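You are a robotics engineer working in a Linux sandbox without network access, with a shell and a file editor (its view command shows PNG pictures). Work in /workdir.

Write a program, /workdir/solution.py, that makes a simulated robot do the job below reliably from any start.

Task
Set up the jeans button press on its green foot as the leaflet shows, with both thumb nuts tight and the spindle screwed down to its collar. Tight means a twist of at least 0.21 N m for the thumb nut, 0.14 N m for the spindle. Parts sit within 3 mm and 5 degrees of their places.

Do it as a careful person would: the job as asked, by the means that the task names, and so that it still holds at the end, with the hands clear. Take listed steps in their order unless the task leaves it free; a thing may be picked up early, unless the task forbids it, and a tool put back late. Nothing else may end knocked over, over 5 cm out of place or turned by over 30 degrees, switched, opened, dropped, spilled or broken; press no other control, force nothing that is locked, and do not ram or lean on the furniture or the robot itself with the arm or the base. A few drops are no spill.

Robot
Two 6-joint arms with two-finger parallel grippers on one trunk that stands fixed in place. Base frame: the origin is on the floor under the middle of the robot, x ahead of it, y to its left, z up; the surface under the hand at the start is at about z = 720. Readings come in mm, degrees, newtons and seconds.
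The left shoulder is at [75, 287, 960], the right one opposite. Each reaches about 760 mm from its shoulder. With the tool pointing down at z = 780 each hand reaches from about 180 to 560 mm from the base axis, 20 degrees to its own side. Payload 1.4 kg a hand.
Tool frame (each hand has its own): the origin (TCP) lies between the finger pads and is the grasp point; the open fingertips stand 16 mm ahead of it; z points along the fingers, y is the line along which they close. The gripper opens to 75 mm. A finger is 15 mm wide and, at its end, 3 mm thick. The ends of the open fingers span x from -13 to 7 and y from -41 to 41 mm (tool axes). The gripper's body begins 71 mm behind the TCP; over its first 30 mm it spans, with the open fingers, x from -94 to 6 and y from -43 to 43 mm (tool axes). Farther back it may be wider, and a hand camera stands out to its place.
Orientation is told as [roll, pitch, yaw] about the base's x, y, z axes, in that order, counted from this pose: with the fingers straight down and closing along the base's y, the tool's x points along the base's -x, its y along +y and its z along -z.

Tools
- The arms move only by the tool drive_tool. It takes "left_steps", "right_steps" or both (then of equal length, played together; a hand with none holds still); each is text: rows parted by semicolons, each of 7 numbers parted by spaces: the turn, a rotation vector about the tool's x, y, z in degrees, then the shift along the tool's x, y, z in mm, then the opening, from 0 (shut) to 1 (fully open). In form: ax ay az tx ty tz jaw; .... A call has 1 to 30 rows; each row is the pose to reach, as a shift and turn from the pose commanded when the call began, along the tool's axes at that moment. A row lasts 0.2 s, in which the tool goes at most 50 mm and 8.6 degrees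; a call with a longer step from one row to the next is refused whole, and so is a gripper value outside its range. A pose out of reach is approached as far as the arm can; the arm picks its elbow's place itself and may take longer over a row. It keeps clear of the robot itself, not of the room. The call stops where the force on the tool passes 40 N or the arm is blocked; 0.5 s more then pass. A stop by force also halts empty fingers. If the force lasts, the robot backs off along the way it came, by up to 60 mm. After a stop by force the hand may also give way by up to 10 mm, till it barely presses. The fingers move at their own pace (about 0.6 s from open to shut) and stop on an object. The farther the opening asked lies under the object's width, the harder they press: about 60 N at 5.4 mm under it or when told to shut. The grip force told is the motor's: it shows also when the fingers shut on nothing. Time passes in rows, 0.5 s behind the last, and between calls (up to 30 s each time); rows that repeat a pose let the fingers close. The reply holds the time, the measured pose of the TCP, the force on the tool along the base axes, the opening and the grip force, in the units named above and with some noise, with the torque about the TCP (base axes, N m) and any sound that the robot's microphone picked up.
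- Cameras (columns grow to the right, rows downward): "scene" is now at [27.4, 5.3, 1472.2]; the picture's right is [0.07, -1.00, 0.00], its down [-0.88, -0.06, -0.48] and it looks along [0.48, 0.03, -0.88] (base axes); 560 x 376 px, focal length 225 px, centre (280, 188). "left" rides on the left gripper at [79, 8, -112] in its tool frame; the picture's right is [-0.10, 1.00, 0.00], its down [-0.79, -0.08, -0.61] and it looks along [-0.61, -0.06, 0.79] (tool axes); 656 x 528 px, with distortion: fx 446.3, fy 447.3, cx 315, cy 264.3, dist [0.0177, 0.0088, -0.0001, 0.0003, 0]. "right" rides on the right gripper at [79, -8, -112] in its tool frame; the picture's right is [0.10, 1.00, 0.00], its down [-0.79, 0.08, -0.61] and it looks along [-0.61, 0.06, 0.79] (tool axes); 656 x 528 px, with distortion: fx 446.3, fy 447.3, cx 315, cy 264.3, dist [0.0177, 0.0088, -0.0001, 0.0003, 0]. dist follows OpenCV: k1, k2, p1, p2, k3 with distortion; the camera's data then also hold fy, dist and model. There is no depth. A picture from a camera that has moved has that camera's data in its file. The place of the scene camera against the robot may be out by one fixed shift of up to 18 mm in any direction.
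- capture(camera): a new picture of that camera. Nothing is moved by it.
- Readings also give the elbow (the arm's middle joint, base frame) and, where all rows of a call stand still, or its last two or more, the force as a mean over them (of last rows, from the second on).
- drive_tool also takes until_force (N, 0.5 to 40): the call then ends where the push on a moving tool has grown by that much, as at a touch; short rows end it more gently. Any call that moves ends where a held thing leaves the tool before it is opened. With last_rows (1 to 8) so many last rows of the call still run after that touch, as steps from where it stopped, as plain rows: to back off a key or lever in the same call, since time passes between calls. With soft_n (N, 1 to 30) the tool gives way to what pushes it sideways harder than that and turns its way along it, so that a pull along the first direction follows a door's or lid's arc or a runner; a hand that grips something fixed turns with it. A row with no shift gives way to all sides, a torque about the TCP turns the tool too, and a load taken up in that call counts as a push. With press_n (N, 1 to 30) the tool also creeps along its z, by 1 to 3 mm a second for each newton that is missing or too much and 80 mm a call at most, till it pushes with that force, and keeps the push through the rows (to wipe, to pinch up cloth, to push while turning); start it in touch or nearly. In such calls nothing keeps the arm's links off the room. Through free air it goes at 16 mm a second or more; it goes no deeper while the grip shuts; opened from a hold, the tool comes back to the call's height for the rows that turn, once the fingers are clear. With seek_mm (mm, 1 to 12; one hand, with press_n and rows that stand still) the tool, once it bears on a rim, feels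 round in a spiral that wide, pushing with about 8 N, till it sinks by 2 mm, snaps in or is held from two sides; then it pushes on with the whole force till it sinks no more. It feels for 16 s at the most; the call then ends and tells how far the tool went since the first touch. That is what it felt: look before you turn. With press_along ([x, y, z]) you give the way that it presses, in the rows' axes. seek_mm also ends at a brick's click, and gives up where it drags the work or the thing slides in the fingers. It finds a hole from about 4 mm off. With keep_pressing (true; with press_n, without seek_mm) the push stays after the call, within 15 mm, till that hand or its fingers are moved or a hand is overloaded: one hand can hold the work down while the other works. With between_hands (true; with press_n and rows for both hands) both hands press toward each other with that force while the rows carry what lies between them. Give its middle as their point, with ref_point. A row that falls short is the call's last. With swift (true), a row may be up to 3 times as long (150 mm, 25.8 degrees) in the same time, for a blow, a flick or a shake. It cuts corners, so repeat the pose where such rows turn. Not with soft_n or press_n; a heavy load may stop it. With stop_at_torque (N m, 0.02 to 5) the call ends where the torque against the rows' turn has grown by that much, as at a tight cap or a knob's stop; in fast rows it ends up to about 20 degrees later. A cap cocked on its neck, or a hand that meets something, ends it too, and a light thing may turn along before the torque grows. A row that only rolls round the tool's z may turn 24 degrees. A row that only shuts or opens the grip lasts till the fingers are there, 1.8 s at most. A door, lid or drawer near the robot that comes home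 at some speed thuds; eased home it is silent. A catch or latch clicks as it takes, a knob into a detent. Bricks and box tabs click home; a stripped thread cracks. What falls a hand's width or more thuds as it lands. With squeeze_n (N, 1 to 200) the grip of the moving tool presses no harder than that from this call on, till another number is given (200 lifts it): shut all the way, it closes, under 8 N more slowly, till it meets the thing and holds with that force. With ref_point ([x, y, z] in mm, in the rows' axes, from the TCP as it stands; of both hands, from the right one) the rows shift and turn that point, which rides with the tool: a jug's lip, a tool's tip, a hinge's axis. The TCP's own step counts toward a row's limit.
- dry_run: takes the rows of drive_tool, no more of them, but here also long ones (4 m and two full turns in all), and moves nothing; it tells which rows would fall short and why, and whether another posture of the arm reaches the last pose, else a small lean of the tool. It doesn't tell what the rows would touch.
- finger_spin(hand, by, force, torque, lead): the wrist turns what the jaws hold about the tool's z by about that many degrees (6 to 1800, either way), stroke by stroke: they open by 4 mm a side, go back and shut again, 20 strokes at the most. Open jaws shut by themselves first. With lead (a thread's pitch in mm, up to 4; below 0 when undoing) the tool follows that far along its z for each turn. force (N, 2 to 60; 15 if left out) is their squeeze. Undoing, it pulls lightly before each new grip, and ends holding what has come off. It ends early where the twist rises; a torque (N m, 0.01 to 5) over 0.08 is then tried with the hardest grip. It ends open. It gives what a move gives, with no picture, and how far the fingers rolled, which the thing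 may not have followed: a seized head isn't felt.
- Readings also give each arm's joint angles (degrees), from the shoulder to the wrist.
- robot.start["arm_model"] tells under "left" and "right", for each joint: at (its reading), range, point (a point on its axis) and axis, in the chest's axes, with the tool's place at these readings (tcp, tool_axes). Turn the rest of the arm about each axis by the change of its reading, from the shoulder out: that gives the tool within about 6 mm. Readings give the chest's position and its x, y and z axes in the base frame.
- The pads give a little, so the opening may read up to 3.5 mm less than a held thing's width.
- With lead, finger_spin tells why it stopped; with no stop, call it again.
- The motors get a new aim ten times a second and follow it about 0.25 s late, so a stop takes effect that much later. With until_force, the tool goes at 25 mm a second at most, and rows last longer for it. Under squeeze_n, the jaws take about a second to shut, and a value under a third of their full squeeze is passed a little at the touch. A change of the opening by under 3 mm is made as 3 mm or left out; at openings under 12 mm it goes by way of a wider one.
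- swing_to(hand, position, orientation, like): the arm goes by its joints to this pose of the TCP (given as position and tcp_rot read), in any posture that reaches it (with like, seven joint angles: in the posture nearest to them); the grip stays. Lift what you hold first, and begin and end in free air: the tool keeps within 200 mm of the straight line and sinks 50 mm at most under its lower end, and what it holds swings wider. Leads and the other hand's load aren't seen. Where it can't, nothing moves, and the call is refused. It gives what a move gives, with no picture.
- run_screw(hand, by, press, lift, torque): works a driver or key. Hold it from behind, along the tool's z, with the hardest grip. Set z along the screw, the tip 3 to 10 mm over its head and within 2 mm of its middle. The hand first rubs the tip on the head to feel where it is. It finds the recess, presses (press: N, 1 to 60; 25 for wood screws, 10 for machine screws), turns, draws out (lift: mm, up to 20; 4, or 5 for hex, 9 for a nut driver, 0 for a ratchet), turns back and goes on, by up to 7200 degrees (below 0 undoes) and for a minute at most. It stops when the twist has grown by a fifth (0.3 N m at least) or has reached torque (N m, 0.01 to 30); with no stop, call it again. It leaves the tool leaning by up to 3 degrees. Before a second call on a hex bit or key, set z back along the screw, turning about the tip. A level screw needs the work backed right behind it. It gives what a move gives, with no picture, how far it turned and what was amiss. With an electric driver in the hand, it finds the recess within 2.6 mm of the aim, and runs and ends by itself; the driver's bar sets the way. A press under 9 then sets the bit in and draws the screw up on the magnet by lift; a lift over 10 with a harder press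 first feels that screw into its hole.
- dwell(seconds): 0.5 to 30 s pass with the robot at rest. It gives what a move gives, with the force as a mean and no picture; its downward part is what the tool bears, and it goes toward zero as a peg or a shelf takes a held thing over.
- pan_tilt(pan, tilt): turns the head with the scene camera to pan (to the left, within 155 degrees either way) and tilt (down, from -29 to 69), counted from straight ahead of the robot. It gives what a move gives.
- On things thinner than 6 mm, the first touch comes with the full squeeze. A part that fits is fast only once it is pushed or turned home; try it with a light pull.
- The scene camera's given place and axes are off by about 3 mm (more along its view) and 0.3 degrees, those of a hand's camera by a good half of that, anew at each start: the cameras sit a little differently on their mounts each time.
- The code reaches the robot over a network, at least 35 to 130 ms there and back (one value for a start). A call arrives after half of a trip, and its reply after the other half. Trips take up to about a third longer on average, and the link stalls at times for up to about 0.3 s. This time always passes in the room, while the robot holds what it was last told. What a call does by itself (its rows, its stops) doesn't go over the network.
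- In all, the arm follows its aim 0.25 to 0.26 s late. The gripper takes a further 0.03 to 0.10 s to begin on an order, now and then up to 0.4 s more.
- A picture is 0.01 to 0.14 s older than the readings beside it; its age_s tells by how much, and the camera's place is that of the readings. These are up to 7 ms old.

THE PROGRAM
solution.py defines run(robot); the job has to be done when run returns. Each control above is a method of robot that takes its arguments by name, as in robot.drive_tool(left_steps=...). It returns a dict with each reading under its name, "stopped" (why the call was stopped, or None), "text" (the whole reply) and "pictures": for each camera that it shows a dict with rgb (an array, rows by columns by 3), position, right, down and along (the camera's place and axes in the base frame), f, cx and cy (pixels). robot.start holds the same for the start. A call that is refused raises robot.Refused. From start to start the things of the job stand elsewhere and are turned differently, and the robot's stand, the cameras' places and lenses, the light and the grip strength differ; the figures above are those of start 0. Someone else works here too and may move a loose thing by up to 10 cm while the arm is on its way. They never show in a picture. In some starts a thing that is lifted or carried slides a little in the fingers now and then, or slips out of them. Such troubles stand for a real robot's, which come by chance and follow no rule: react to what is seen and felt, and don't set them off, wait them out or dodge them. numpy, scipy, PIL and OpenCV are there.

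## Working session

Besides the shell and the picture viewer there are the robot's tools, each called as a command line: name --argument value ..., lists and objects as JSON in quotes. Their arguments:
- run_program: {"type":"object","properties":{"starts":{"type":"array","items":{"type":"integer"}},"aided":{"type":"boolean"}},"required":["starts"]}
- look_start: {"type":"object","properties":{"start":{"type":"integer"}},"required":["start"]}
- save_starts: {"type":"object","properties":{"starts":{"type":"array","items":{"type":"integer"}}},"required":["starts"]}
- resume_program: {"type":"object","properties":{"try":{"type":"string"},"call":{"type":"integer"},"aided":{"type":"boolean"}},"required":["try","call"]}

Start 0 reads:
time_s: 0.0
left_position: [264.8, 79.0, 991.1]
left_tcp_rot: [-0.3, -1.2, -0.3]
left_wrist_force: [0.2, 0.1, 0.2]
left_torque: [-0.01, 0.01, -0.03]
left_finger_gap: 75.0
left_gripper_force: 0.0
left_joint angles: [41.9, 12.4, 0.0, 88.1, 78.4, 90.6, 41.7]
left_elbow: [116.9, 249.1, 1218.0]
right_position: [287.2, -170.2, 991.6]
right_tcp_rot: [1.0, -0.3, 0.0]
right_wrist_force: [1.0, -0.2, 0.3]
right_torque: [-0.03, 0.01, 0.01]
right_finger_gap: 75.0
right_gripper_force: 0.0
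right_joint angles: [25.2, 5.6, 0.0, 96.1, 77.6, 89.2, 25.1]
right_elbow: [101.0, -281.0, 1223.1]
chest position: [0.2, 0.0, 960.0]
chest axes: [[1.0, -0.0002, 0.0], [0.0002, 1.0, 0.0], [0.0, 0.0, 1.0]]
head pan, tilt: [4.2, 61.4]
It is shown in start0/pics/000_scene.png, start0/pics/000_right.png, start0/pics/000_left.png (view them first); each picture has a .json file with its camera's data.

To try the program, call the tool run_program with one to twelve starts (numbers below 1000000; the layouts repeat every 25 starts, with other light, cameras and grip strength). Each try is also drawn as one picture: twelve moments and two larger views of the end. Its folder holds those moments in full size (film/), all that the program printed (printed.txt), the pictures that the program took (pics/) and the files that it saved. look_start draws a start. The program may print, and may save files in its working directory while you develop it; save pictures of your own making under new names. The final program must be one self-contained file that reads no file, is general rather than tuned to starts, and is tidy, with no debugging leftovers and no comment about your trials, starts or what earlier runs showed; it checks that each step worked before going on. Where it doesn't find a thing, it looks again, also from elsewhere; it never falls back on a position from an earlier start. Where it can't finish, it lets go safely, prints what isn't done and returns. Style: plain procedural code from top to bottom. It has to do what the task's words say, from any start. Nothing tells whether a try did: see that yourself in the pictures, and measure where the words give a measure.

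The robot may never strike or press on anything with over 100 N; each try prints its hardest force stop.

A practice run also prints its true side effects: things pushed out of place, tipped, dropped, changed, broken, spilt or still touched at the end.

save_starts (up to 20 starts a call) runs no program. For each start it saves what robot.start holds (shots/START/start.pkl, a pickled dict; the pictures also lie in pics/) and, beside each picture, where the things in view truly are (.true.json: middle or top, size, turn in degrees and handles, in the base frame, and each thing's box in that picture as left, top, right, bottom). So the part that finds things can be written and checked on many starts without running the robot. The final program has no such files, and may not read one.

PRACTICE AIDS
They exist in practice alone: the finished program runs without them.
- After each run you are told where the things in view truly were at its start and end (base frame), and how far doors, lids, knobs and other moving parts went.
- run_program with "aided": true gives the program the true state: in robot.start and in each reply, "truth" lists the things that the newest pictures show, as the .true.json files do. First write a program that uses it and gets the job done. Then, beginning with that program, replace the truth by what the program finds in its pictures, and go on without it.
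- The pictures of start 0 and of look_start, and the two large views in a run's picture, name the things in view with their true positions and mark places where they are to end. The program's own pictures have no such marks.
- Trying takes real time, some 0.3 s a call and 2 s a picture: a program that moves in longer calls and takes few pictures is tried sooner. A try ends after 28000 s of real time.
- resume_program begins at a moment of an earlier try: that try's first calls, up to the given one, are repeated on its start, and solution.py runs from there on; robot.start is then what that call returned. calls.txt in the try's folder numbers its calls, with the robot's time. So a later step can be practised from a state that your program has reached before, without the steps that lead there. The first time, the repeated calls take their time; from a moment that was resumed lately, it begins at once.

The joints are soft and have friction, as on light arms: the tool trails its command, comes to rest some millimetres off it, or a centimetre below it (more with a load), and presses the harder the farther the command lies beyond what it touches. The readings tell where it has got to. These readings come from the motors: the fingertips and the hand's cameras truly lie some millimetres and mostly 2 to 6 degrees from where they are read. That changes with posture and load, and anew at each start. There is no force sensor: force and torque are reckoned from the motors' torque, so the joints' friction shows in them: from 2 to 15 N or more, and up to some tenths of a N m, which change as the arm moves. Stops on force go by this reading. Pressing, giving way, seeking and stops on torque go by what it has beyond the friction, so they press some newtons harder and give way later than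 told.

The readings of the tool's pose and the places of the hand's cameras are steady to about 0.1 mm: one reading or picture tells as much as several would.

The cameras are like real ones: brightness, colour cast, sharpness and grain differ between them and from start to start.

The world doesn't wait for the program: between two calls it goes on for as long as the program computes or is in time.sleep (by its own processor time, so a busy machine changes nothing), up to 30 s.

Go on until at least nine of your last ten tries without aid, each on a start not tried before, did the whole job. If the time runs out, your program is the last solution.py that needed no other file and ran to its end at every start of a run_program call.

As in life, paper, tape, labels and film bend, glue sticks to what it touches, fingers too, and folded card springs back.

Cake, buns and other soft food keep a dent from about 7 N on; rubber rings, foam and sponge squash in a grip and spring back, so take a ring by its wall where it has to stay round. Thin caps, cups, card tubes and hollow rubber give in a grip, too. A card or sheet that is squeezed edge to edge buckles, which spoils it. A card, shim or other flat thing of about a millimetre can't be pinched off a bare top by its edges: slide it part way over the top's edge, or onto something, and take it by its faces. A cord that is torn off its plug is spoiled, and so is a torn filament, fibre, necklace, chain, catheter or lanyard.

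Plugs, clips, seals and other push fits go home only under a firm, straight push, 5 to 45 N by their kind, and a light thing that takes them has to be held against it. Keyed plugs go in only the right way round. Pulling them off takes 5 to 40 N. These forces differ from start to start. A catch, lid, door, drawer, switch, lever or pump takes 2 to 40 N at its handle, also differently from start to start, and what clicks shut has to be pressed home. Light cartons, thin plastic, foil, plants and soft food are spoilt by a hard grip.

```bash
cd /workdir; ls -laR . | head -50; cat start0/pics/*.json; nproc; free -g; python3 -c "import numpy, scipy, cv2; print(numpy.__version__, scipy.__version__, cv2.__version__)"
```

```text
.:
total 16
drwxr-xr-x  4 agent agent 4096 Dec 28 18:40 .
drwxr-xr-x 22 root  root  4096 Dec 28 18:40 ..
drwxr-xr-x  2 agent agent 4096 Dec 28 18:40 pics
drwxr-xr-x  3 agent agent 4096 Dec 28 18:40 start0

./pics:
total 8
drwxr-xr-x 2 agent agent 4096 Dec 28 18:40 .
drwxr-xr-x 4 agent agent 4096 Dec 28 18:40 ..

./start0:
total 12
drwxr-xr-x 3 agent agent 4096 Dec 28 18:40 .
drwxr-xr-x 4 agent agent 4096 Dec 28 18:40 ..
drwxr-xr-x 2 agent agent 4096 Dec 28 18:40 pics

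./start0/pics:
total 1172
drwxr-xr-x 2 agent agent   4096 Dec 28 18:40 .
drwxr-xr-x 3 agent agent   4096 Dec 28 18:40 ..
-rw-r--r-- 1 agent agent    275 Jan  1  1970 000_left.json
-rw-r--r-- 1 agent agent 353247 Jan  1  1970 000_left.png
-rw-r--r-- 1 agent agent    275 Jan  1  1970 000_right.json
-rw-r--r-- 1 agent agent 501278 Jan  1  1970 000_right.png
-rw-r--r-- 1 agent agent    193 Jan  1  1970 000_scene.json
-rw-r--r-- 1 agent agent 319336 Jan  1  1970 000_scene.png
{"position": [182.6, 87.9, 1101.3], "right": [0.1021, 0.9948, -0.0034], "down": [0.7748, -0.0774, 0.6273], "along": [0.6238, -0.0667, -0.7787], "f": 446.3, "cx": 315.0, "cy": 264.3, "fy": 447.3, "dist": [0.0177, 0.0088, -0.0001, 0.0003, 0], "model": "radial", "age_s": 0.079}{"position": [207.8, -179.6, 1104.1], "right": [-0.0976, 0.9951, 0.0167], "down": [0.7846, 0.0666, 0.6165], "along": [0.6124, 0.0734, -0.7871], "f": 446.3, "cx": 315.0, "cy": 264.3, "fy": 447.3, "dist": [0.0177, 0.0088, -0.0001, 0.0003, 0], "model": "radial", "age_s": 0.084}{"position": [27.4, 5.3, 1472.2], "right": [0.0726, -0.9974, 0.0], "down": [-0.8758, -0.0638, -0.4784], "along": [0.4771, 0.0347, -0.8782], "f": 224.8, "cx": 280.0, "cy": 188.0, "age_s": 0.068}2
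               total        used        free      shared  buff/cache   available
Mem:               3           0           3           0           0           3
Swap:              0           0           0
2.3.5 1.16.1 4.12.0
```

View /workdir/start0/pics/000_scene.png

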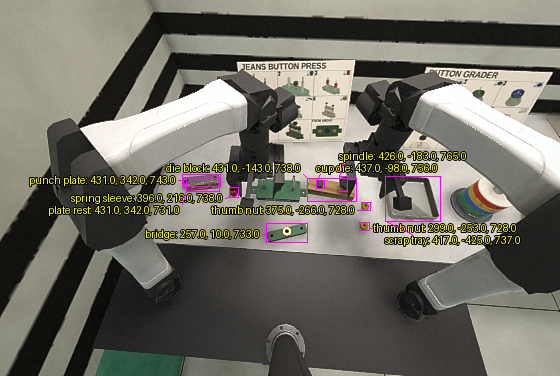

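View /workdir/start0/pics/000_right.png

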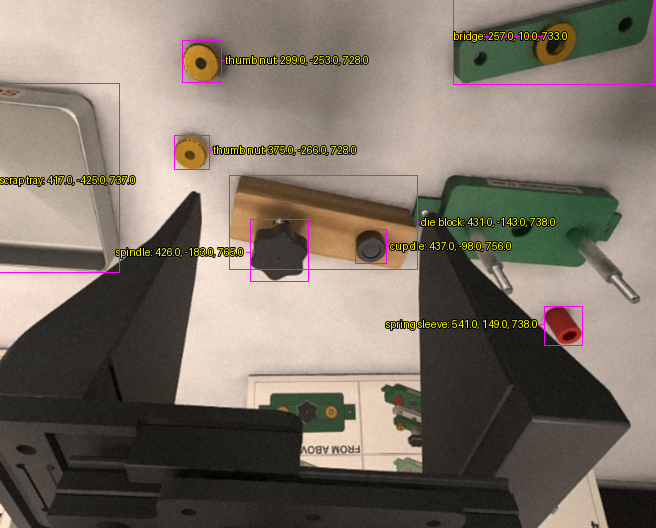

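View /workdir/start0/pics/000_left.png

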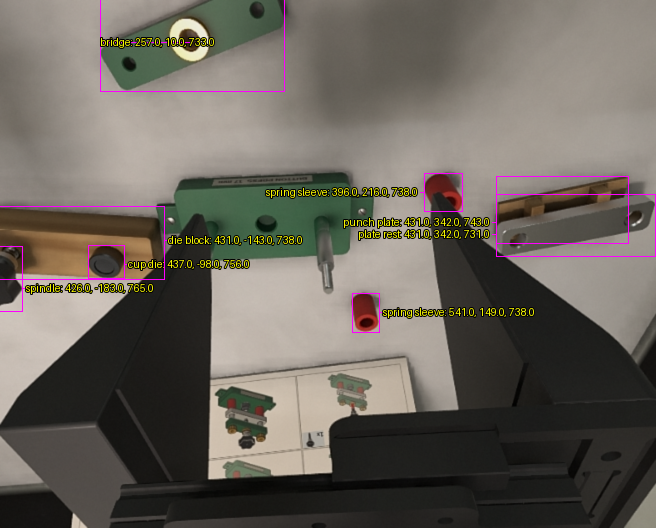

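save_starts --starts '[0,1,2,3,4,5,6,7,8,9,10,11]'

```text
shots/0: start.pkl, pics/000_scene.true.json, pics/000_right.true.json, pics/000_left.true.json
shots/1: start.pkl, pics/000_scene.true.json, pics/000_right.true.json, pics/000_left.true.json
shots/2: start.pkl, pics/000_scene.true.json, pics/000_right.true.json, pics/000_left.true.json
shots/3: start.pkl, pics/000_scene.true.json, pics/000_right.true.json, pics/000_left.true.json
shots/4: start.pkl, pics/000_scene.true.json, pics/000_right.true.json, pics/000_left.true.json
shots/5: start.pkl, pics/000_scene.true.json, pics/000_right.true.json, pics/000_left.true.json
shots/6: start.pkl, pics/000_scene.true.json, pics/000_right.true.json, pics/000_left.true.json
shots/7: start.pkl, pics/000_scene.true.json, pics/000_right.true.json, pics/000_left.true.json
shots/8: start.pkl, pics/000_scene.true.json, pics/000_right.true.json, pics/000_left.true.json
shots/9: start.pkl, pics/000_scene.true.json, pics/000_right.true.json, pics/000_left.true.json
shots/10: start.pkl, pics/000_scene.true.json, pics/000_right.true.json, pics/000_left.true.json
shots/11: start.pkl, pics/000_scene.true.json, pics/000_right.true.json, pics/000_left.true.json
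```

look_start --start 1

```text
time_s: 0.0
left_position: [328.2, 228.3, 991.4]
left_tcp_rot: [0.3, -1.5, 0.0]
left_wrist_force: [0.7, 0.2, -0.1]
left_torque: [-0.01, -0.02, 0.04]
left_finger_gap: 75.2
left_gripper_force: 0.1
left_joint angles: [13.3, 9.2, 0.0, 91.8, 77.5, 90.6, 13.2]
left_elbow: [121.0, 286.0, 1221.0]
right_position: [268.9, -59.1, 1013.0]
right_tcp_rot: [0.0, -0.8, 0.2]
right_wrist_force: [0.9, 0.5, 0.8]
right_torque: [0.0, 0.0, -0.01]
right_finger_gap: 75.2
right_gripper_force: 0.0
right_joint angles: [43.9, 17.2, 0.0, 77.1, 85.1, 90.6, 43.7]
right_elbow: [130.8, -231.9, 1212.0]
chest position: [-0.0, -0.0, 960.0]
chest axes: [[1.0, 0.0, 0.0], [0.0, 1.0, 0.0], [0.0, 0.0, 1.0]]
head pan, tilt: [1.5, 60.3]
pictures: runs/002_start1/pics/000_scene.png, runs/002_start1/pics/000_right.png, runs/002_start1/pics/000_left.png
```

```bash
cd /workdir; ls -R shots/0 pics runs; cat shots/0/pics/000_scene.true.json | python3 -m json.tool | tr -d ' \n' ; echo; python3 -c "
import pickle
s=pickle.load(open('shots/0/start.pkl','rb'))
for k,v in s.items():
    if k=='pictures':
        for c,p in v.items(): print(c,{a:(b if a!='rgb' else b.shape) for a,b in p.items()})
    else: print(k,repr(v))
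"
```

```text
pics:

runs:
002_start1

runs/002_start1:
pics

runs/002_start1/pics:
000_left.json
000_left.png
000_right.json
000_right.png
000_scene.json
000_scene.png

shots/0:
pics
start.pkl

shots/0/pics:
000_left.json
000_left.png
000_left.true.json
000_right.json
000_right.png
000_right.true.json
000_scene.json
000_scene.png
000_scene.true.json
{"time_s":0.0,"things":[{"name":"cupdie","centre":[437.0,-98.0,756.0],"size":[28.0,28.0,27.0],"yaw":-97.0,"tilt":0,"foot_top_z":[743.0,770.0],"box":[316,180,324,188]},{"name":"punchplate","centre":[431.0,342.0,743.0],"size":[136.0,32.0,26.0],"yaw":-79.0,"tilt":0,"foot_top_z":[730.0,756.0],"box":[182,174,220,186]},{"name":"bridge","centre":[257.0,10.0,733.0],"size":[136.0,32.0,26.0],"yaw":108.0,"tilt":0,"foot_top_z":[720.0,746.0],"box":[266,223,307,242]},{"name":"springsleeve","centre":[541.0,149.0,738.0],"size":[26.0,25.0,36.0],"yaw":28.0,"tilt":0,"foot_top_z":[720.0,756.0]},{"name":"springsleeve","centre":[396.0,216.0,738.0],"size":[26.0,25.0,36.0],"yaw":-64.0,"tilt":0,"foot_top_z":[720.0,756.0],"box":[229,187,238,197]},{"name":"thumbnut","centre":[375.0,-266.0,728.0],"size":[28.0,28.0,16.0],"yaw":-21.0,"tilt":0,"foot_top_z":[720.0,736.0],"box":[361,202,370,210]},{"name":"thumbnut","centre":[299.0,-253.0,728.0],"size":[28.0,28.0,16.0],"yaw":111.0,"tilt":0,"foot_top_z":[720.0,736.0],"box":[359,222,369,230]},{"name":"spindle","centre":[426.0,-183.0,765.0],"size":[50.0,43.0,83.0],"yaw":-97.0,"tilt":0,"foot_top_z":[724.0,807.0],"box":[339,176,347,191]},{"name":"dieblock","centre":[431.0,-143.0,738.0],"size":[170.0,50.0,36.0],"yaw":-97.0,"tilt":0,"foot_top_z":[720.0,756.0],"box":[307,178,356,201]},{"name":"scraptray","centre":[417.0,-425.0,737.0],"size":[160.0,160.0,35.0],"yaw":-90.0,"tilt":0,"foot_top_z":[720.0,755.0],"box":[385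,176,440,221]},{"name":"platerest","centre":[431.0,342.0,731.0],"size":[120.0,50.0,22.0],"yaw":-79.0,"tilt":0,"foot_top_z":[720.0,742.0],"box":[186,178,219,191]}]}
stopped None
text 'time_s: 0.0\nleft_position: [264.8, 79.0, 991.1]\nleft_tcp_rot: [-0.3, -1.2, -0.3]\nleft_wrist_force: [0.2, 0.1, 0.2]\nleft_torque: [-0.01, 0.01, -0.03]\nleft_finger_gap: 75.0\nleft_gripper_force: 0.0\nleft_joint angles: [41.9, 12.4, 0.0, 88.1, 78.4, 90.6, 41.7]\nleft_elbow: [116.9, 249.1, 1218.0]\nright_position: [287.2, -170.2, 991.6]\nright_tcp_rot: [1.0, -0.3, 0.0]\nright_wrist_force: [1.0, -0.2, 0.3]\nright_torque: [-0.03, 0.01, 0.01]\nright_finger_gap: 75.0\nright_gripper_force: 0.0\nright_joint angles: [25.2, 5.6, 0.0, 96.1, 77.6, 89.2, 25.1]\nright_elbow: [101.0, -281.0, 1223.1]\nchest position: [0.2, 0.0, 960.0]\nchest axes: [[1.0, -0.0002, 0.0], [0.0002, 1.0, 0.0], [0.0, 0.0, 1.0]]\nhead pan, tilt: [4.2, 61.4]'
time_s 0.0
left_position [264.8, 79.0, 991.1]
left_tcp_rot [-0.3, -1.2, -0.3]
left_wrist_force [0.2, 0.1, 0.2]
left_torque [-0.01, 0.01, -0.03]
left_finger_gap 75.0
left_gripper_force 0.0
left_joint angles [41.9, 12.4, 0.0, 88.1, 78.4, 90.6, 41.7]
left_elbow [116.9, 249.1, 1218.0]
right_position [287.2, -170.2, 991.6]
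right_tcp_rot [1.0, -0.3, 0.0]
right_wrist_force [1.0, -0.2, 0.3]
right_torque [-0.03, 0.01, 0.01]
right_finger_gap 75.0
right_gripper_force 0.0
right_joint angles [25.2, 5.6, 0.0, 96.1, 77.6, 89.2, 25.1]
right_elbow [101.0, -281.0, 1223.1]
chest position [0.2, 0.0, 960.0]
chest axes [[1.0, -0.0002, 0.0], [0.0002, 1.0, 0.0], [0.0, 0.0, 1.0]]
head pan, tilt [4.2, 61.4]
scene {'position': array([  27.4,    5.3, 1472.2]), 'right': array([ 0.0726, -0.9974,  0.    ]), 'down': array([-0.8758, -0.0638, -0.4784]), 'along': array([ 0.4771,  0.0347, -0.8782]), 'f': 224.8, 'cx': 280.0, 'cy': 188.0, 'age_s': 0.068, 'rgb': (376, 560, 3)}
right {'position': array([ 207.8, -179.6, 1104.1]), 'right': array([-0.0976,  0.9951,  0.0167]), 'down': array([0.7846, 0.0666, 0.6165]), 'along': array([ 0.6124,  0.0734, -0.7871]), 'f': 446.3, 'cx': 315.0, 'cy': 264.3, 'fy': 447.3, 'dist': array([ 0.0177,  0.0088, -0.0001,  0.0003,  0.    ]), 'model': 'radial', 'age_s': 0.084, 'rgb': (528, 656, 3)}
left {'position': array([ 182.6,   87.9, 1101.3]), 'right': array([ 0.1021,  0.9948, -0.0034]), 'down': array([ 0.7748, -0.0774,  0.6273]), 'along': array([ 0.6238, -0.0667, -0.7787]), 'f': 446.3, 'cx': 315.0, 'cy': 264.3, 'fy': 447.3, 'dist': array([ 0.0177,  0.0088, -0.0001,  0.0003,  0.    ]), 'model': 'radial', 'age_s': 0.079, 'rgb': (528, 656, 3)}
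arm_model {'left': {'at': [41.95, 12.36, 0.01, 88.14, 78.45, 90.59, 41.66], 'range': [[-148.0, 173.0], [-88.0, 118.0], [0.0, 0.0], [2.0, 175.0], [-88.0, 88.0], [2.0, 178.0], [-118.0, 118.0]], 'point': [[60.0, 300.0, -40.9], [74.9, 286.6, 0.0], [74.9, 286.6, 0.0], [116.9, 248.8, 257.9], [304.2, 80.5, 272.2], [334.6, 53.2, 199.0], [305.9, 79.4, 163.0]], 'axis': [[0.0, 0.0, -1.0], [0.6685, 0.7438, 0.0], [0.0, 0.0, 0.0], [0.6685, 0.7438, 0.0], [0.6685, 0.7438, 0.0], [0.7436, -0.6683, 0.0184], [-0.0206, 0.0046, 0.9998]], 'slides': [False, False, False, False, False, False, False], 'tcp': [264.6, 79.1, 31.1], 'tool_axes': [[-0.9998, 0.0049, -0.0206], [0.005, 1.0, -0.0045], [0.0206, -0.0046, -0.9998]]}, 'right': {'at': [25.16, 5.57, 0.0, 96.09, 77.61, 89.2, 25.15], 'range': [[-148.0, 173.0], [-88.0, 118.0], [0.0, 0.0], [2.0, 175.0], [-88.0, 88.0], [2.0, 178.0], [-118.0, 118.0]], 'point': [[60.0, -300.0, -40.9], [78.1, -291.5, 0.0], [78.1, -291.5, 0.0], [101.3, -280.6, 262.8], [329.5, -173.4, 272.0], [366.1, -156.3, 198.5], [330.5, -172.4, 162.7]], 'axis': [[0.0, 0.0, 1.0], [-0.4251, 0.9052, 0.0], [0.0, 0.0, 0.0], [-0.4251, 0.9052, 0.0], [-0.4251, 0.9052, 0.0], [-0.9051, -0.425, -0.0127], [0.0056, 0.018, -0.9998]], 'slides': [False, False, False, False, False, False, False], 'tcp': [287.2, -170.1, 31.5], 'tool_axes': [[-1.0, -0.0002, -0.0056], [-0.0003, 0.9998, 0.018], [0.0056, 0.018, -0.9998]]}}
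```

View /workdir/runs/002_start1/pics/000_scene.png

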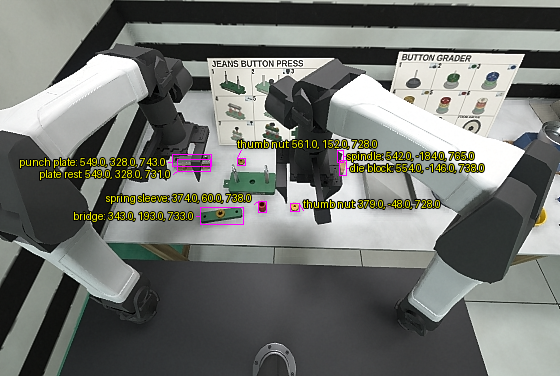

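save_starts --starts '[12,13,14,15,16,17,18,19,20,21,22,23,24]'

```text
shots/12: start.pkl, pics/000_scene.true.json, pics/000_right.true.json, pics/000_left.true.json
shots/13: start.pkl, pics/000_scene.true.json, pics/000_right.true.json, pics/000_left.true.json
shots/14: start.pkl, pics/000_scene.true.json, pics/000_right.true.json, pics/000_left.true.json
shots/15: start.pkl, pics/000_scene.true.json, pics/000_right.true.json, pics/000_left.true.json
shots/16: start.pkl, pics/000_scene.true.json, pics/000_right.true.json, pics/000_left.true.json
shots/17: start.pkl, pics/000_scene.true.json, pics/000_right.true.json, pics/000_left.true.json
shots/18: start.pkl, pics/000_scene.true.json, pics/000_right.true.json, pics/000_left.true.json
shots/19: start.pkl, pics/000_scene.true.json, pics/000_right.true.json, pics/000_left.true.json
shots/20: start.pkl, pics/000_scene.true.json, pics/000_right.true.json, pics/000_left.true.json
shots/21: start.pkl, pics/000_scene.true.json, pics/000_right.true.json, pics/000_left.true.json
shots/22: start.pkl, pics/000_scene.true.json, pics/000_right.true.json, pics/000_left.true.json
shots/23: start.pkl, pics/000_scene.true.json, pics/000_right.true.json, pics/000_left.true.json
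shots/24: start.pkl, pics/000_scene.true.json, pics/000_right.true.json, pics/000_left.true.json
```

```bash
cd /workdir; python3 -c "
import json,glob,pickle
for s in range(25):
    th={}
    for c in ['scene','left','right']:
        for t in json.load(open(f'shots/{s}/pics/000_{c}.true.json'))['things']:
            th[(t['name'],tuple(t['centre']))]=t
    st=pickle.load(open(f'shots/{s}/start.pkl','rb'))
    print(s,st['left_position'],st['right_position'],st['head pan, tilt'])
    print('   ','; '.join(f\"{k[0]} {[int(x) for x in k[1]]} y{int(t['yaw'])}\" for k,t in sorted(th.items())))
    print('   ',set((k[0],tuple(t['size'])) for k,t in sorted(th.items()) if k[0] in ('bridge','punch plate','spindle')))
"
```

```text
0 [264.8, 79.0, 991.1] [287.2, -170.2, 991.6] [4.2, 61.4]
    bridge [257, 10, 733] y108; cup die [437, -98, 756] y-97; die block [431, -143, 738] y-97; plate rest [431, 342, 731] y-79; punch plate [431, 342, 743] y-79; scrap tray [417, -425, 737] y-90; spindle [426, -183, 765] y-97; spring sleeve [396, 216, 738] y-64; spring sleeve [541, 149, 738] y28; thumb nut [299, -253, 728] y111; thumb nut [375, -266, 728] y-21
    {('spindle', (50.0, 43.0, 83.0)), ('punch plate', (136.0, 32.0, 26.0)), ('bridge', (136.0, 32.0, 26.0))}
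1 [328.2, 228.3, 991.4] [268.9, -59.1, 1013.0] [1.5, 60.3]
    bridge [343, 193, 733] y101; cup die [566, -102, 756] y-106; die block [554, -146, 738] y-106; plate rest [549, 328, 731] y-84; punch plate [549, 328, 743] y-84; spindle [542, -184, 765] y-106; spring sleeve [374, 60, 738] y-5; spring sleeve [652, 336, 738] y149; thumb nut [379, -48, 728] y-180; thumb nut [561, 152, 728] y73
    {('spindle', (50.0, 43.0, 83.0)), ('punch plate', (136.0, 32.0, 26.0)), ('bridge', (136.0, 32.0, 26.0))}
2 [304.6, 141.1, 1014.4] [308.6, -125.8, 991.5] [0.3, 62.6]
    bridge [558, 76, 733] y-12; cup die [496, -81, 756] y-109; die block [481, -123, 738] y-109; plate rest [455, 237, 731] y-74; punch plate [455, 237, 743] y-74; scrap tray [417, -425, 737] y-90; spindle [468, -161, 765] y-109; spring sleeve [263, 108, 738] y20; spring sleeve [462, 346, 738] y-69; thumb nut [340, -181, 728] y149; thumb nut [353, -103, 728] y59
    {('spindle', (50.0, 43.0, 83.0)), ('punch plate', (136.0, 32.0, 26.0)), ('bridge', (136.0, 32.0, 26.0))}
3 [293.3, 165.4, 990.5] [265.2, -64.3, 1012.3] [6.1, 61.5]
    bridge [446, 279, 733] y-40; cup die [541, -169, 756] y-78; die block [550, -213, 738] y-78; plate rest [575, 249, 731] y-82; punch plate [575, 249, 743] y-82; spindle [559, -253, 765] y-78; spring sleeve [432, 173, 738] y-99; thumb nut [450, 87, 728] y-9; thumb nut [626, 65, 728] y127
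    {('spindle', (50.0, 43.0, 83.0)), ('punch plate', (136.0, 32.0, 26.0)), ('bridge', (136.0, 32.0, 26.0))}
4 [295.1, 155.0, 991.7] [281.4, -439.0, 1028.8] [-1.6, 59.7]
    blue sieve [457, -550, 780] y-90; bridge [345, 65, 733] y79; clamp nut [457, -550, 869] y-90; cracked sieve [457, -550, 801] y-90; cup die [447, -45, 756] y-81; grader base [457, -550, 795] y-90; grader lid [457, -550, 844] y-90; green sieve [457, -550, 759] y-90; punch plate [529, 301, 743] y-112; red sieve [457, -550, 822] y-90; scrap tray [467, -325, 737] y-90; spindle [460, -129, 765] y-81; spring sleeve [416, 252, 738] y68; spring sleeve [603, 116, 738] y54; thumb nut [347, -177, 728] y14; thumb nut [614, -49, 728] y97
    {('spindle', (50.0, 43.0, 83.0)), ('punch plate', (136.0, 32.0, 26.0)), ('bridge', (136.0, 32.0, 26.0))}
5 [272.3, 446.6, 988.0] [334.6, -209.0, 991.9] [-13.3, 58.7]
    bridge [624, -86, 733] y100; cup die [541, -212, 756] y-140; die block [507, -241, 738] y-140; leaflet [705, -314, 853] y-136; punch plate [659, 85, 743] y-136; scrap tray [136, -383, 737] y-135; spindle [476, -266, 765] y-140; spring sleeve [281, -52, 738] y-177; spring sleeve [521, 145, 738] y57; thumb nut [346, 5, 728] y6; thumb nut [440, 38, 728] y11
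    {('spindle', (50.0, 43.0, 83.0)), ('punch plate', (136.0, 32.0, 26.0)), ('bridge', (136.0, 32.0, 26.0))}
6 [297.9, 158.1, 991.5] [266.5, -58.6, 992.6] [10.7, 57.1]
    bridge [463, 402, 733] y-80; cup die [519, -196, 756] y-78; die block [528, -240, 738] y-78; punch plate [690, 260, 743] y-89; spindle [536, -279, 765] y-78; spring sleeve [410, 22, 738] y10; spring sleeve [423, 282, 738] y-63; thumb nut [412, 149, 728] y-139; thumb nut [649, 21, 728] y-150
    {('spindle', (50.0, 43.0, 83.0)), ('punch plate', (136.0, 32.0, 26.0)), ('bridge', (136.0, 32.0, 26.0))}
7 [288.1, 172.5, 990.8] [265.7, -72.0, 991.6] [6.8, 62.3]
    bridge [296, 318, 733] y114; cup die [542, -54, 756] y-111; die block [525, -96, 738] y-111; plate rest [448, 249, 731] y-70; punch plate [448, 249, 743] y-70; spindle [511, -133, 765] y-111; spring sleeve [491, 357, 738] y-73; spring sleeve [527, 167, 738] y-37; thumb nut [412, -292, 728] y-154; thumb nut [517, 57, 728] y-39
    {('spindle', (50.0, 43.0, 83.0)), ('punch plate', (136.0, 32.0, 26.0)), ('bridge', (136.0, 32.0, 26.0))}
8 [265.8, 76.5, 991.8] [289.5, -161.8, 1028.1] [7.3, 61.3]
    bridge [512, 112, 733] y-107; cup die [403, -144, 756] y-119; die block [382, -184, 738] y-119; plate rest [489, 301, 731] y-120; punch plate [489, 301, 743] y-120; scrap tray [417, -425, 737] y-90; spindle [363, -219, 765] y-119; spring sleeve [352, 328, 738] y-127; spring sleeve [571, 9, 738] y59; thumb nut [316, 112, 728] y86; thumb nut [552, -96, 728] y-178
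    {('spindle', (50.0, 43.0, 83.0)), ('punch plate', (136.0, 32.0, 26.0)), ('bridge', (136.0, 32.0, 26.0))}
9 [295.2, 155.7, 991.8] [265.1, -79.0, 991.8] [0.9, 57.0]
    bridge [427, 284, 733] y101; cup die [452, -185, 756] y-64; die block [472, -225, 738] y-64; plate rest [545, 285, 731] y-78; punch plate [545, 285, 743] y-78; spindle [489, -261, 765] y-64; spring sleeve [387, 176, 738] y168; spring sleeve [430, 88, 738] y-33; thumb nut [402, -104, 728] y-100; thumb nut [660, 60, 728] y2
    {('spindle', (50.0, 43.0, 83.0)), ('punch plate', (136.0, 32.0, 26.0)), ('bridge', (136.0, 32.0, 26.0))}
10 [314.1, 118.6, 991.8] [299.9, -145.2, 1023.4] [-2.3, 58.5]
    bridge [406, 205, 733] y104; cup die [477, -129, 756] y-62; die block [498, -169, 738] y-62; plate rest [663, 233, 731] y-73; punch plate [663, 233, 743] y-73; spindle [517, -204, 765] y-62; spring sleeve [440, 6, 738] y-71; spring sleeve [522, 267, 738] y-87; thumb nut [613, -82, 728] y-149
    {('spindle', (50.0, 43.0, 83.0)), ('punch plate', (136.0, 32.0, 26.0)), ('bridge', (136.0, 32.0, 26.0))}
11 [294.8, 262.2, 990.5] [275.0, -17.6, 991.9] [17.3, 59.2]
    bridge [499, 466, 733] y142; cup die [617, -48, 756] y-102; die block [608, -92, 738] y-102; plate rest [508, 297, 731] y-82; punch plate [508, 297, 743] y-82; spindle [600, -131, 765] y-102; spring sleeve [383, 277, 738] y153; spring sleeve [406, 341, 738] y178; thumb nut [391, -126, 728] y149; thumb nut [427, -7, 728] y-168
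    {('spindle', (50.0, 43.0, 83.0)), ('punch plate', (136.0, 32.0, 26.0)), ('bridge', (136.0, 32.0, 26.0))}
12 [301.1, 142.1, 991.9] [262.9, -78.4, 991.2] [17.5, 60.7]
    bridge [335, 211, 733] y60; cup die [532, -5, 756] y-54; die block [559, -42, 738] y-54; plate rest [417, 386, 731] y-57; punch plate [417, 386, 743] y-57; scrap tray [417, -375, 737] y-90; spindle [582, -74, 765] y-54; spring sleeve [342, 40, 738] y65; spring sleeve [466, 256, 738] y-44; thumb nut [409, -230, 728] y73; thumb nut [547, 117, 728] y-13
    {('spindle', (50.0, 43.0, 83.0)), ('punch plate', (136.0, 32.0, 26.0)), ('bridge', (136.0, 32.0, 26.0))}
13 [330.3, 214.2, 991.6] [315.1, -114.0, 991.6] [-7.6, 55.2]
    bridge [395, 134, 733] y124; cup die [519, -164, 756] y-66; die block [537, -205, 738] y-66; plate rest [537, 272, 731] y-93; punch plate [537, 272, 743] y-93; spindle [554, -241, 765] y-66; spring sleeve [653, 222, 738] y39; thumb nut [347, -175, 728] y110; thumb nut [664, 69, 728] y137
    {('spindle', (50.0, 43.0, 83.0)), ('punch plate', (136.0, 32.0, 26.0)), ('bridge', (136.0, 32.0, 26.0))}
14 [313.4, 117.7, 992.0] [309.1, -124.9, 991.4] [-6.7, 58.2]
    bridge [535, 81, 733] y62; cup die [441, -306, 756] y-110; die block [425, -349, 738] y-110; plate rest [617, 0, 731] y-148; punch plate [617, 0, 743] y-148; spindle [411, -386, 765] y-110; spring sleeve [570, 223, 738] y-18; spring sleeve [674, -120, 738] y168; thumb nut [349, -8, 728] y148; thumb nut [400, -80, 728] y176
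    {('spindle', (50.0, 43.0, 83.0)), ('punch plate', (136.0, 32.0, 26.0)), ('bridge', (136.0, 32.0, 26.0))}
15 [303.7, 137.7, 991.7] [260.5, -80.2, 992.1] [10.5, 61.4]
    bridge [578, 210, 733] y81; cup die [597, -32, 756] y-101; die block [588, -76, 738] y-101; plate rest [418, 296, 731] y-110; punch plate [418, 296, 743] y-110; spindle [580, -115, 765] y-101; spring sleeve [342, -68, 738] y179; spring sleeve [497, 1, 738] y22; thumb nut [260, 77, 728] y89; thumb nut [401, -203, 728] y-148
    {('spindle', (50.0, 43.0, 83.0)), ('punch plate', (136.0, 32.0, 26.0)), ('bridge', (136.0, 32.0, 26.0))}
16 [298.0, 145.2, 992.3] [259.5, -84.2, 991.9] [0.9, 61.6]
    bridge [407, 300, 733] y-101; cup die [502, -169, 756] y-123; die block [478, -207, 738] y-123; plate rest [581, 279, 731] y-66; punch plate [581, 279, 743] y-66; spindle [456, -241, 765] y-123; spring sleeve [345, -20, 738] y144; spring sleeve [634, 111, 738] y-32; thumb nut [303, -157, 728] y49; thumb nut [589, 23, 728] y22
    {('spindle', (50.0, 43.0, 83.0)), ('punch plate', (136.0, 32.0, 26.0)), ('bridge', (136.0, 32.0, 26.0))}
17 [334.8, 262.9, 991.4] [292.1, -419.3, 991.3] [14.6, 61.4]
    blue sieve [407, -650, 780] y-90; bridge [354, 372, 733] y162; clamp nut [407, -650, 869] y-90; cracked sieve [407, -650, 801] y-90; cup die [557, -127, 756] y-119; grader lid [407, -650, 844] y-90; green sieve [407, -650, 759] y-90; plate rest [563, 167, 731] y-115; punch plate [563, 167, 743] y-115; red sieve [407, -650, 822] y-90; scrap tray [417, -425, 737] y-90; spindle [516, -202, 765] y-119; spring sleeve [256, 151, 738] y-122; spring sleeve [360, 167, 738] y7; thumb nut [263, 77, 728] y-78; thumb nut [527, -14, 728] y-79
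    {('spindle', (50.0, 43.0, 83.0)), ('punch plate', (136.0, 32.0, 26.0)), ('bridge', (136.0, 32.0, 26.0))}
18 [314.7, 242.3, 990.8] [266.3, -73.3, 991.9] [16.7, 58.5]
    bridge [484, 335, 733] y87; cup die [597, -94, 756] y-111; die block [581, -136, 738] y-111; plate rest [622, 262, 731] y-77; punch plate [622, 262, 743] y-77; spindle [567, -174, 765] y-111; spring sleeve [360, 363, 738] y-34; spring sleeve [429, 40, 738] y-114; thumb nut [345, 91, 728] y-102; thumb nut [372, 173, 728] y82
    {('spindle', (50.0, 43.0, 83.0)), ('punch plate', (136.0, 32.0, 26.0)), ('bridge', (136.0, 32.0, 26.0))}
19 [287.0, 271.2, 990.0] [268.0, -47.3, 992.8] [16.4, 58.3]
    bridge [428, 392, 733] y-134; cup die [399, -35, 756] y-79; die block [408, -80, 738] y-79; plate rest [631, 272, 731] y-89; punch plate [631, 272, 743] y-89; spindle [415, -119, 765] y-79; spring sleeve [319, 349, 738] y-88; spring sleeve [369, 210, 738] y-168; thumb nut [530, -120, 728] y167; thumb nut [564, 67, 728] y-119
    {('spindle', (50.0, 43.0, 83.0)), ('punch plate', (136.0, 32.0, 26.0)), ('bridge', (136.0, 32.0, 26.0))}
20 [294.7, 157.4, 991.5] [286.9, -427.2, 988.8] [3.7, 57.9]
    blue sieve [507, -650, 780] y-90; bridge [429, 257, 733] y-163; clamp nut [507, -650, 869] y-90; cracked sieve [507, -650, 801] y-90; cup die [651, -124, 756] y-68; grader base [507, -650, 795] y-90; grader lid [507, -650, 844] y-90; green sieve [507, -650, 759] y-90; punch plate [668, 276, 743] y-55; red sieve [507, -650, 822] y-90; scrap tray [517, -425, 737] y-90; spindle [684, -203, 765] y-68; spring sleeve [361, 329, 738] y70; spring sleeve [428, 118, 738] y-118; thumb nut [450, -50, 728] y-122; thumb nut [518, -103, 728] y-105
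    {('spindle', (50.0, 43.0, 83.0)), ('punch plate', (136.0, 32.0, 26.0)), ('bridge', (136.0, 32.0, 26.0))}
21 [288.7, 167.3, 991.1] [247.7, -114.4, 1033.5] [16.7, 61.8]
    bridge [547, 197, 733] y162; cup die [501, -78, 756] y-76; die block [512, -121, 738] y-76; plate rest [413, 347, 731] y-58; punch plate [413, 347, 743] y-58; scrap tray [417, -375, 737] y-90; spindle [522, -160, 765] y-76; spring sleeve [429, -73, 738] y118; spring sleeve [516, 57, 738] y-145; thumb nut [322, -116, 728] y0; thumb nut [606, 3, 728] y35
    {('spindle', (50.0, 43.0, 83.0)), ('punch plate', (136.0, 32.0, 26.0)), ('bridge', (136.0, 32.0, 26.0))}
22 [306.7, 132.3, 991.7] [317.8, -107.7, 992.4] [-3.3, 62.9]
    bridge [551, 30, 733] y66; cup die [453, -130, 756] y-128; die block [426, -165, 738] y-128; plate rest [407, 225, 731] y-120; punch plate [407, 225, 743] y-120; scrap tray [417, -425, 737] y-90; spindle [401, -197, 765] y-128; spring sleeve [327, 16, 738] y18; spring sleeve [539, 205, 738] y-119; thumb nut [268, 43, 728] y69; thumb nut [447, -281, 728] y-8
    {('spindle', (50.0, 43.0, 83.0)), ('punch plate', (136.0, 32.0, 26.0)), ('bridge', (136.0, 32.0, 26.0))}
23 [301.9, 142.5, 991.8] [305.0, -135.0, 991.7] [-7.5, 58.5]
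    bridge [613, 163, 733] y175; cup die [439, -239, 756] y-124; die block [414, -276, 738] y-124; punch plate [692, 27, 743] y-145; scrap tray [136, -383, 737] y-135; spindle [391, -309, 765] y-124; spring sleeve [393, 112, 738] y95; spring sleeve [513, 90, 738] y2; thumb nut [364, -43, 728] y-96; thumb nut [596, -113, 728] y51
    {('spindle', (50.0, 43.0, 83.0)), ('punch plate', (136.0, 32.0, 26.0)), ('bridge', (136.0, 32.0, 26.0))}
24 [269.1, 62.8, 991.5] [315.5, -236.5, 1021.9] [-21.0, 60.3]
    bridge [451, 99, 733] y-158; cup die [371, -341, 756] y-133; die block [340, -374, 738] y-133; leaflet [633, -374, 853] y-141; punch plate [752, -54, 743] y-172; scrap tray [136, -454, 737] y-135; spindle [313, -404, 765] y-133; spring sleeve [624, -82, 738] y-149; spring sleeve [756, 102, 738] y6; thumb nut [364, -91, 728] y-78; thumb nut [493, -236, 728] y40
    {('spindle', (50.0, 43.0, 83.0)), ('punch plate', (136.0, 32.0, 26.0)), ('bridge', (136.0, 32.0, 26.0))}
```

```bash
cd /workdir; mkdir -p v; python3 -c "
import cv2,numpy as np,pickle
ims=[]
for s in range(25):
    st=pickle.load(open(f'shots/{s}/start.pkl','rb'))
    im=st['pictures']['scene']['rgb'][:,:,::-1].copy()
    cv2.putText(im,str(s),(10,30),0,1,(0,0,255),2)
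    ims.append(im)
for k,(a,b) in enumerate([(0,9),(9,18),(16,25)]):
    cv2.imwrite(f'v/m{k}.png',np.vstack([np.hstack(ims[a+3*i:a+3*i+3]) for i in range(3)]))
"
```

```text
(no output)
```

View /workdir/v/m0.png

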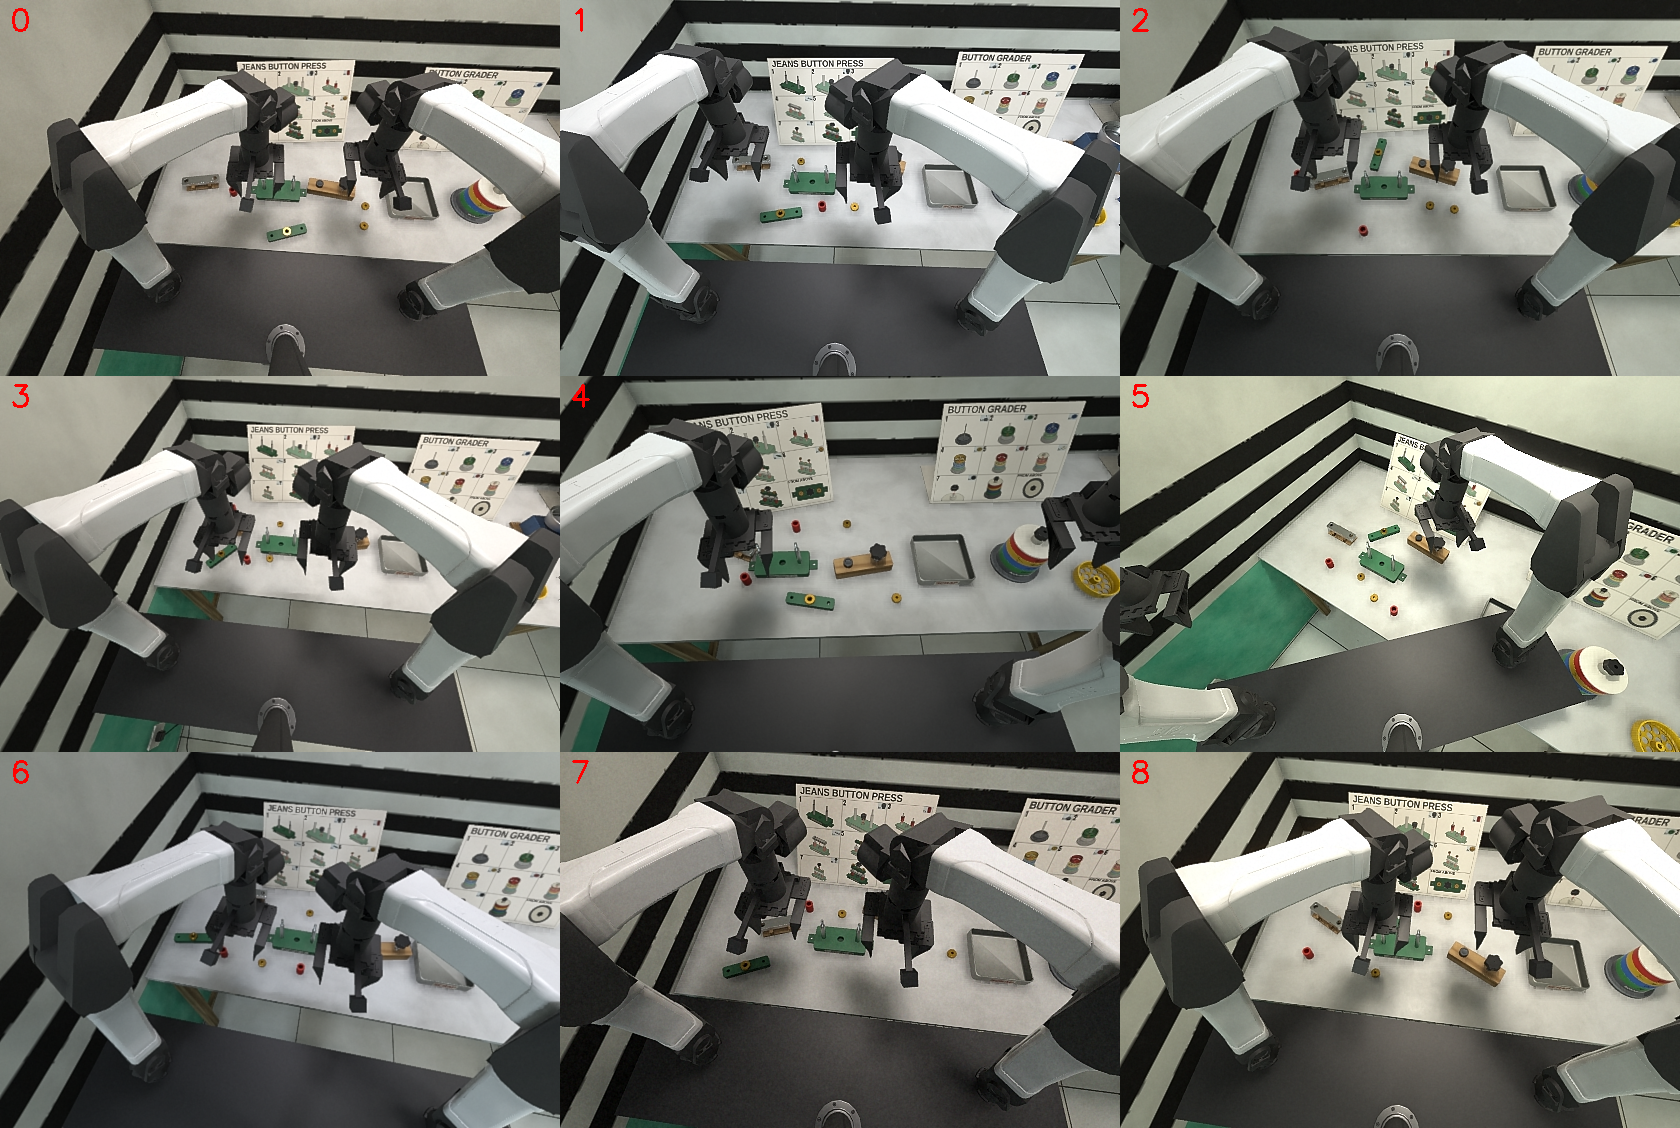

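View /workdir/v/m2.png

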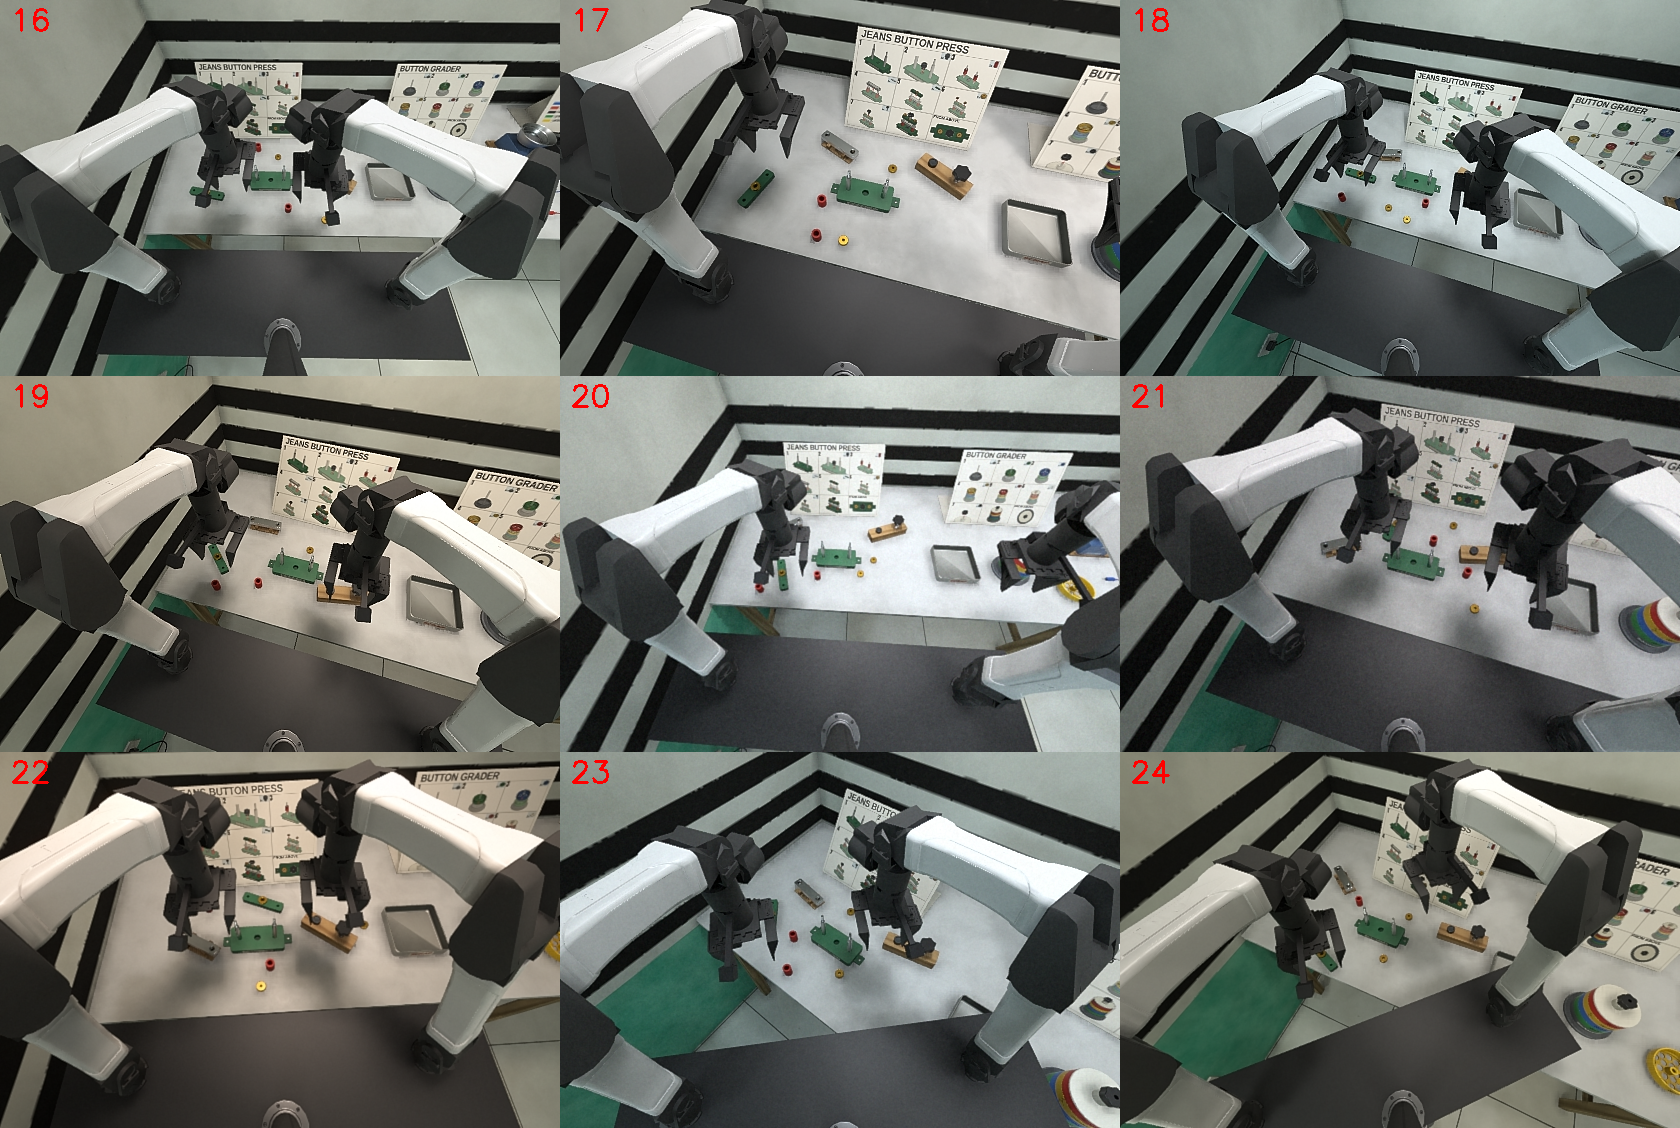

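```bash
cd /workdir; cat > lib0.py <<'EOF'
import numpy as np, cv2, pickle, json
from scipy.spatial.transform import Rotation as Rot
R0=np.diag([-1.,1.,-1.])
def rpy(a): return Rot.from_euler('xyz',a,degrees=True).as_matrix()@R0
def torpy(R): return Rot.from_matrix(R@R0.T).as_euler('xyz',degrees=True)
S={}
LOG=[]
def init(robot):
    S['robot']=robot; S['last']=robot.start
    for h in ('left','right'):
        S[h]=dict(p=np.array(robot.start[h+'_position']),R=rpy(robot.start[h+'_tcp_rot']),jaw=min(1,robot.start[h+'_finger_gap']/75))
def show(r,h,tag=''):
    print(tag,'t',r['time_s'],h,r[h+'_position'],r[h+'_tcp_rot'],'F',r[h+'_wrist_force'],'T',r[h+'_torque'],'gap',r[h+'_finger_gap'],r[h+'_gripper_force'],'q',r[h+'_joint angles'],'stop',r['stopped'],list(r['pictures']))
def move(h,p=None,R=None,jaw=None,step=35,hold=0,**kw):
    a=S[h]
    p=a['p'] if p is None else np.array(p,float); R=a['R'] if R is None else R
    jaw=a['jaw'] if jaw is None else jaw
    d=a['R'].T@(p-a['p']); rv=Rot.from_matrix(a['R'].T@R).as_rotvec(degrees=True)
    n=int(max(1,np.ceil(np.linalg.norm(d)/step),np.ceil(np.linalg.norm(rv)/8)))
    rows=[' '.join('%.3f'%v for v in [*(rv*min(i,n)/n),*(d*min(i,n)/n),jaw]) for i in range(1,n+1+hold)]
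    r=S['robot'].drive_tool(**{h+'_steps':'; '.join(rows)},**kw)
    a.update(p=p,R=R,jaw=jaw); S['last']=r
    print('cmd',np.round(p,1),np.round(torpy(R),1)); show(r,h)
    return r
def cap(c,tag=''):
    r=S['robot'].capture(camera=c); LOG.append((tag,c,r)); return r
def dump():
    pickle.dump(LOG,open('log.pkl','wb'))
EOF
cat > e1.py <<'EOF'
def run(robot):
    init(robot)
    r=move('right',[300,-380,1020])
    print(r['text'])
    r=move('left',[300,380,1020])
    r=cap('scene'); print(r['text'])
    r=move('left',[400,30,1020],rpy([0,-55,0]))
    cap('left')
    r=move('left',[470,30,980],rpy([0,-60,0]))
    cap('left')
    r=move('left',[520,80,1000],rpy([0,-60,0]))
    cap('left')
    r=move('left',[520,-40,1000],rpy([0,-60,0]))
    cap('left')
    r=move('left',[520,-40,920],rpy([0,-60,0]))
    cap('left')
    r=move('left',[520,80,920],rpy([0,-60,0]))
    cap('left')
    print(robot.dry_run(left_steps='0 0 0 0 0 100 1; 0 0 0 0 0 500 1'))
    dump()
EOF
cat lib0.py e1.py > solution.py; cat shots/5/pics/*.true.json | grep -o '{"name": "leaflet[^}]*}' | head -2
```

```text
{"name": "leaflet", "centre": [705.0, -314.0, 853.0], "size": [420.0, 193.0, 265.0], "yaw": -136.0, "tilt": 0, "foot_top_z": [720.0, 985.0], "box": [-30, 455, -10, 492]}
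{"name": "leaflet", "centre": [705.0, -314.0, 853.0], "size": [420.0, 193.0, 265.0], "yaw": -136.0, "tilt": 0, "foot_top_z": [720.0, 985.0], "box": [-31, 184, 347, 544]}
```

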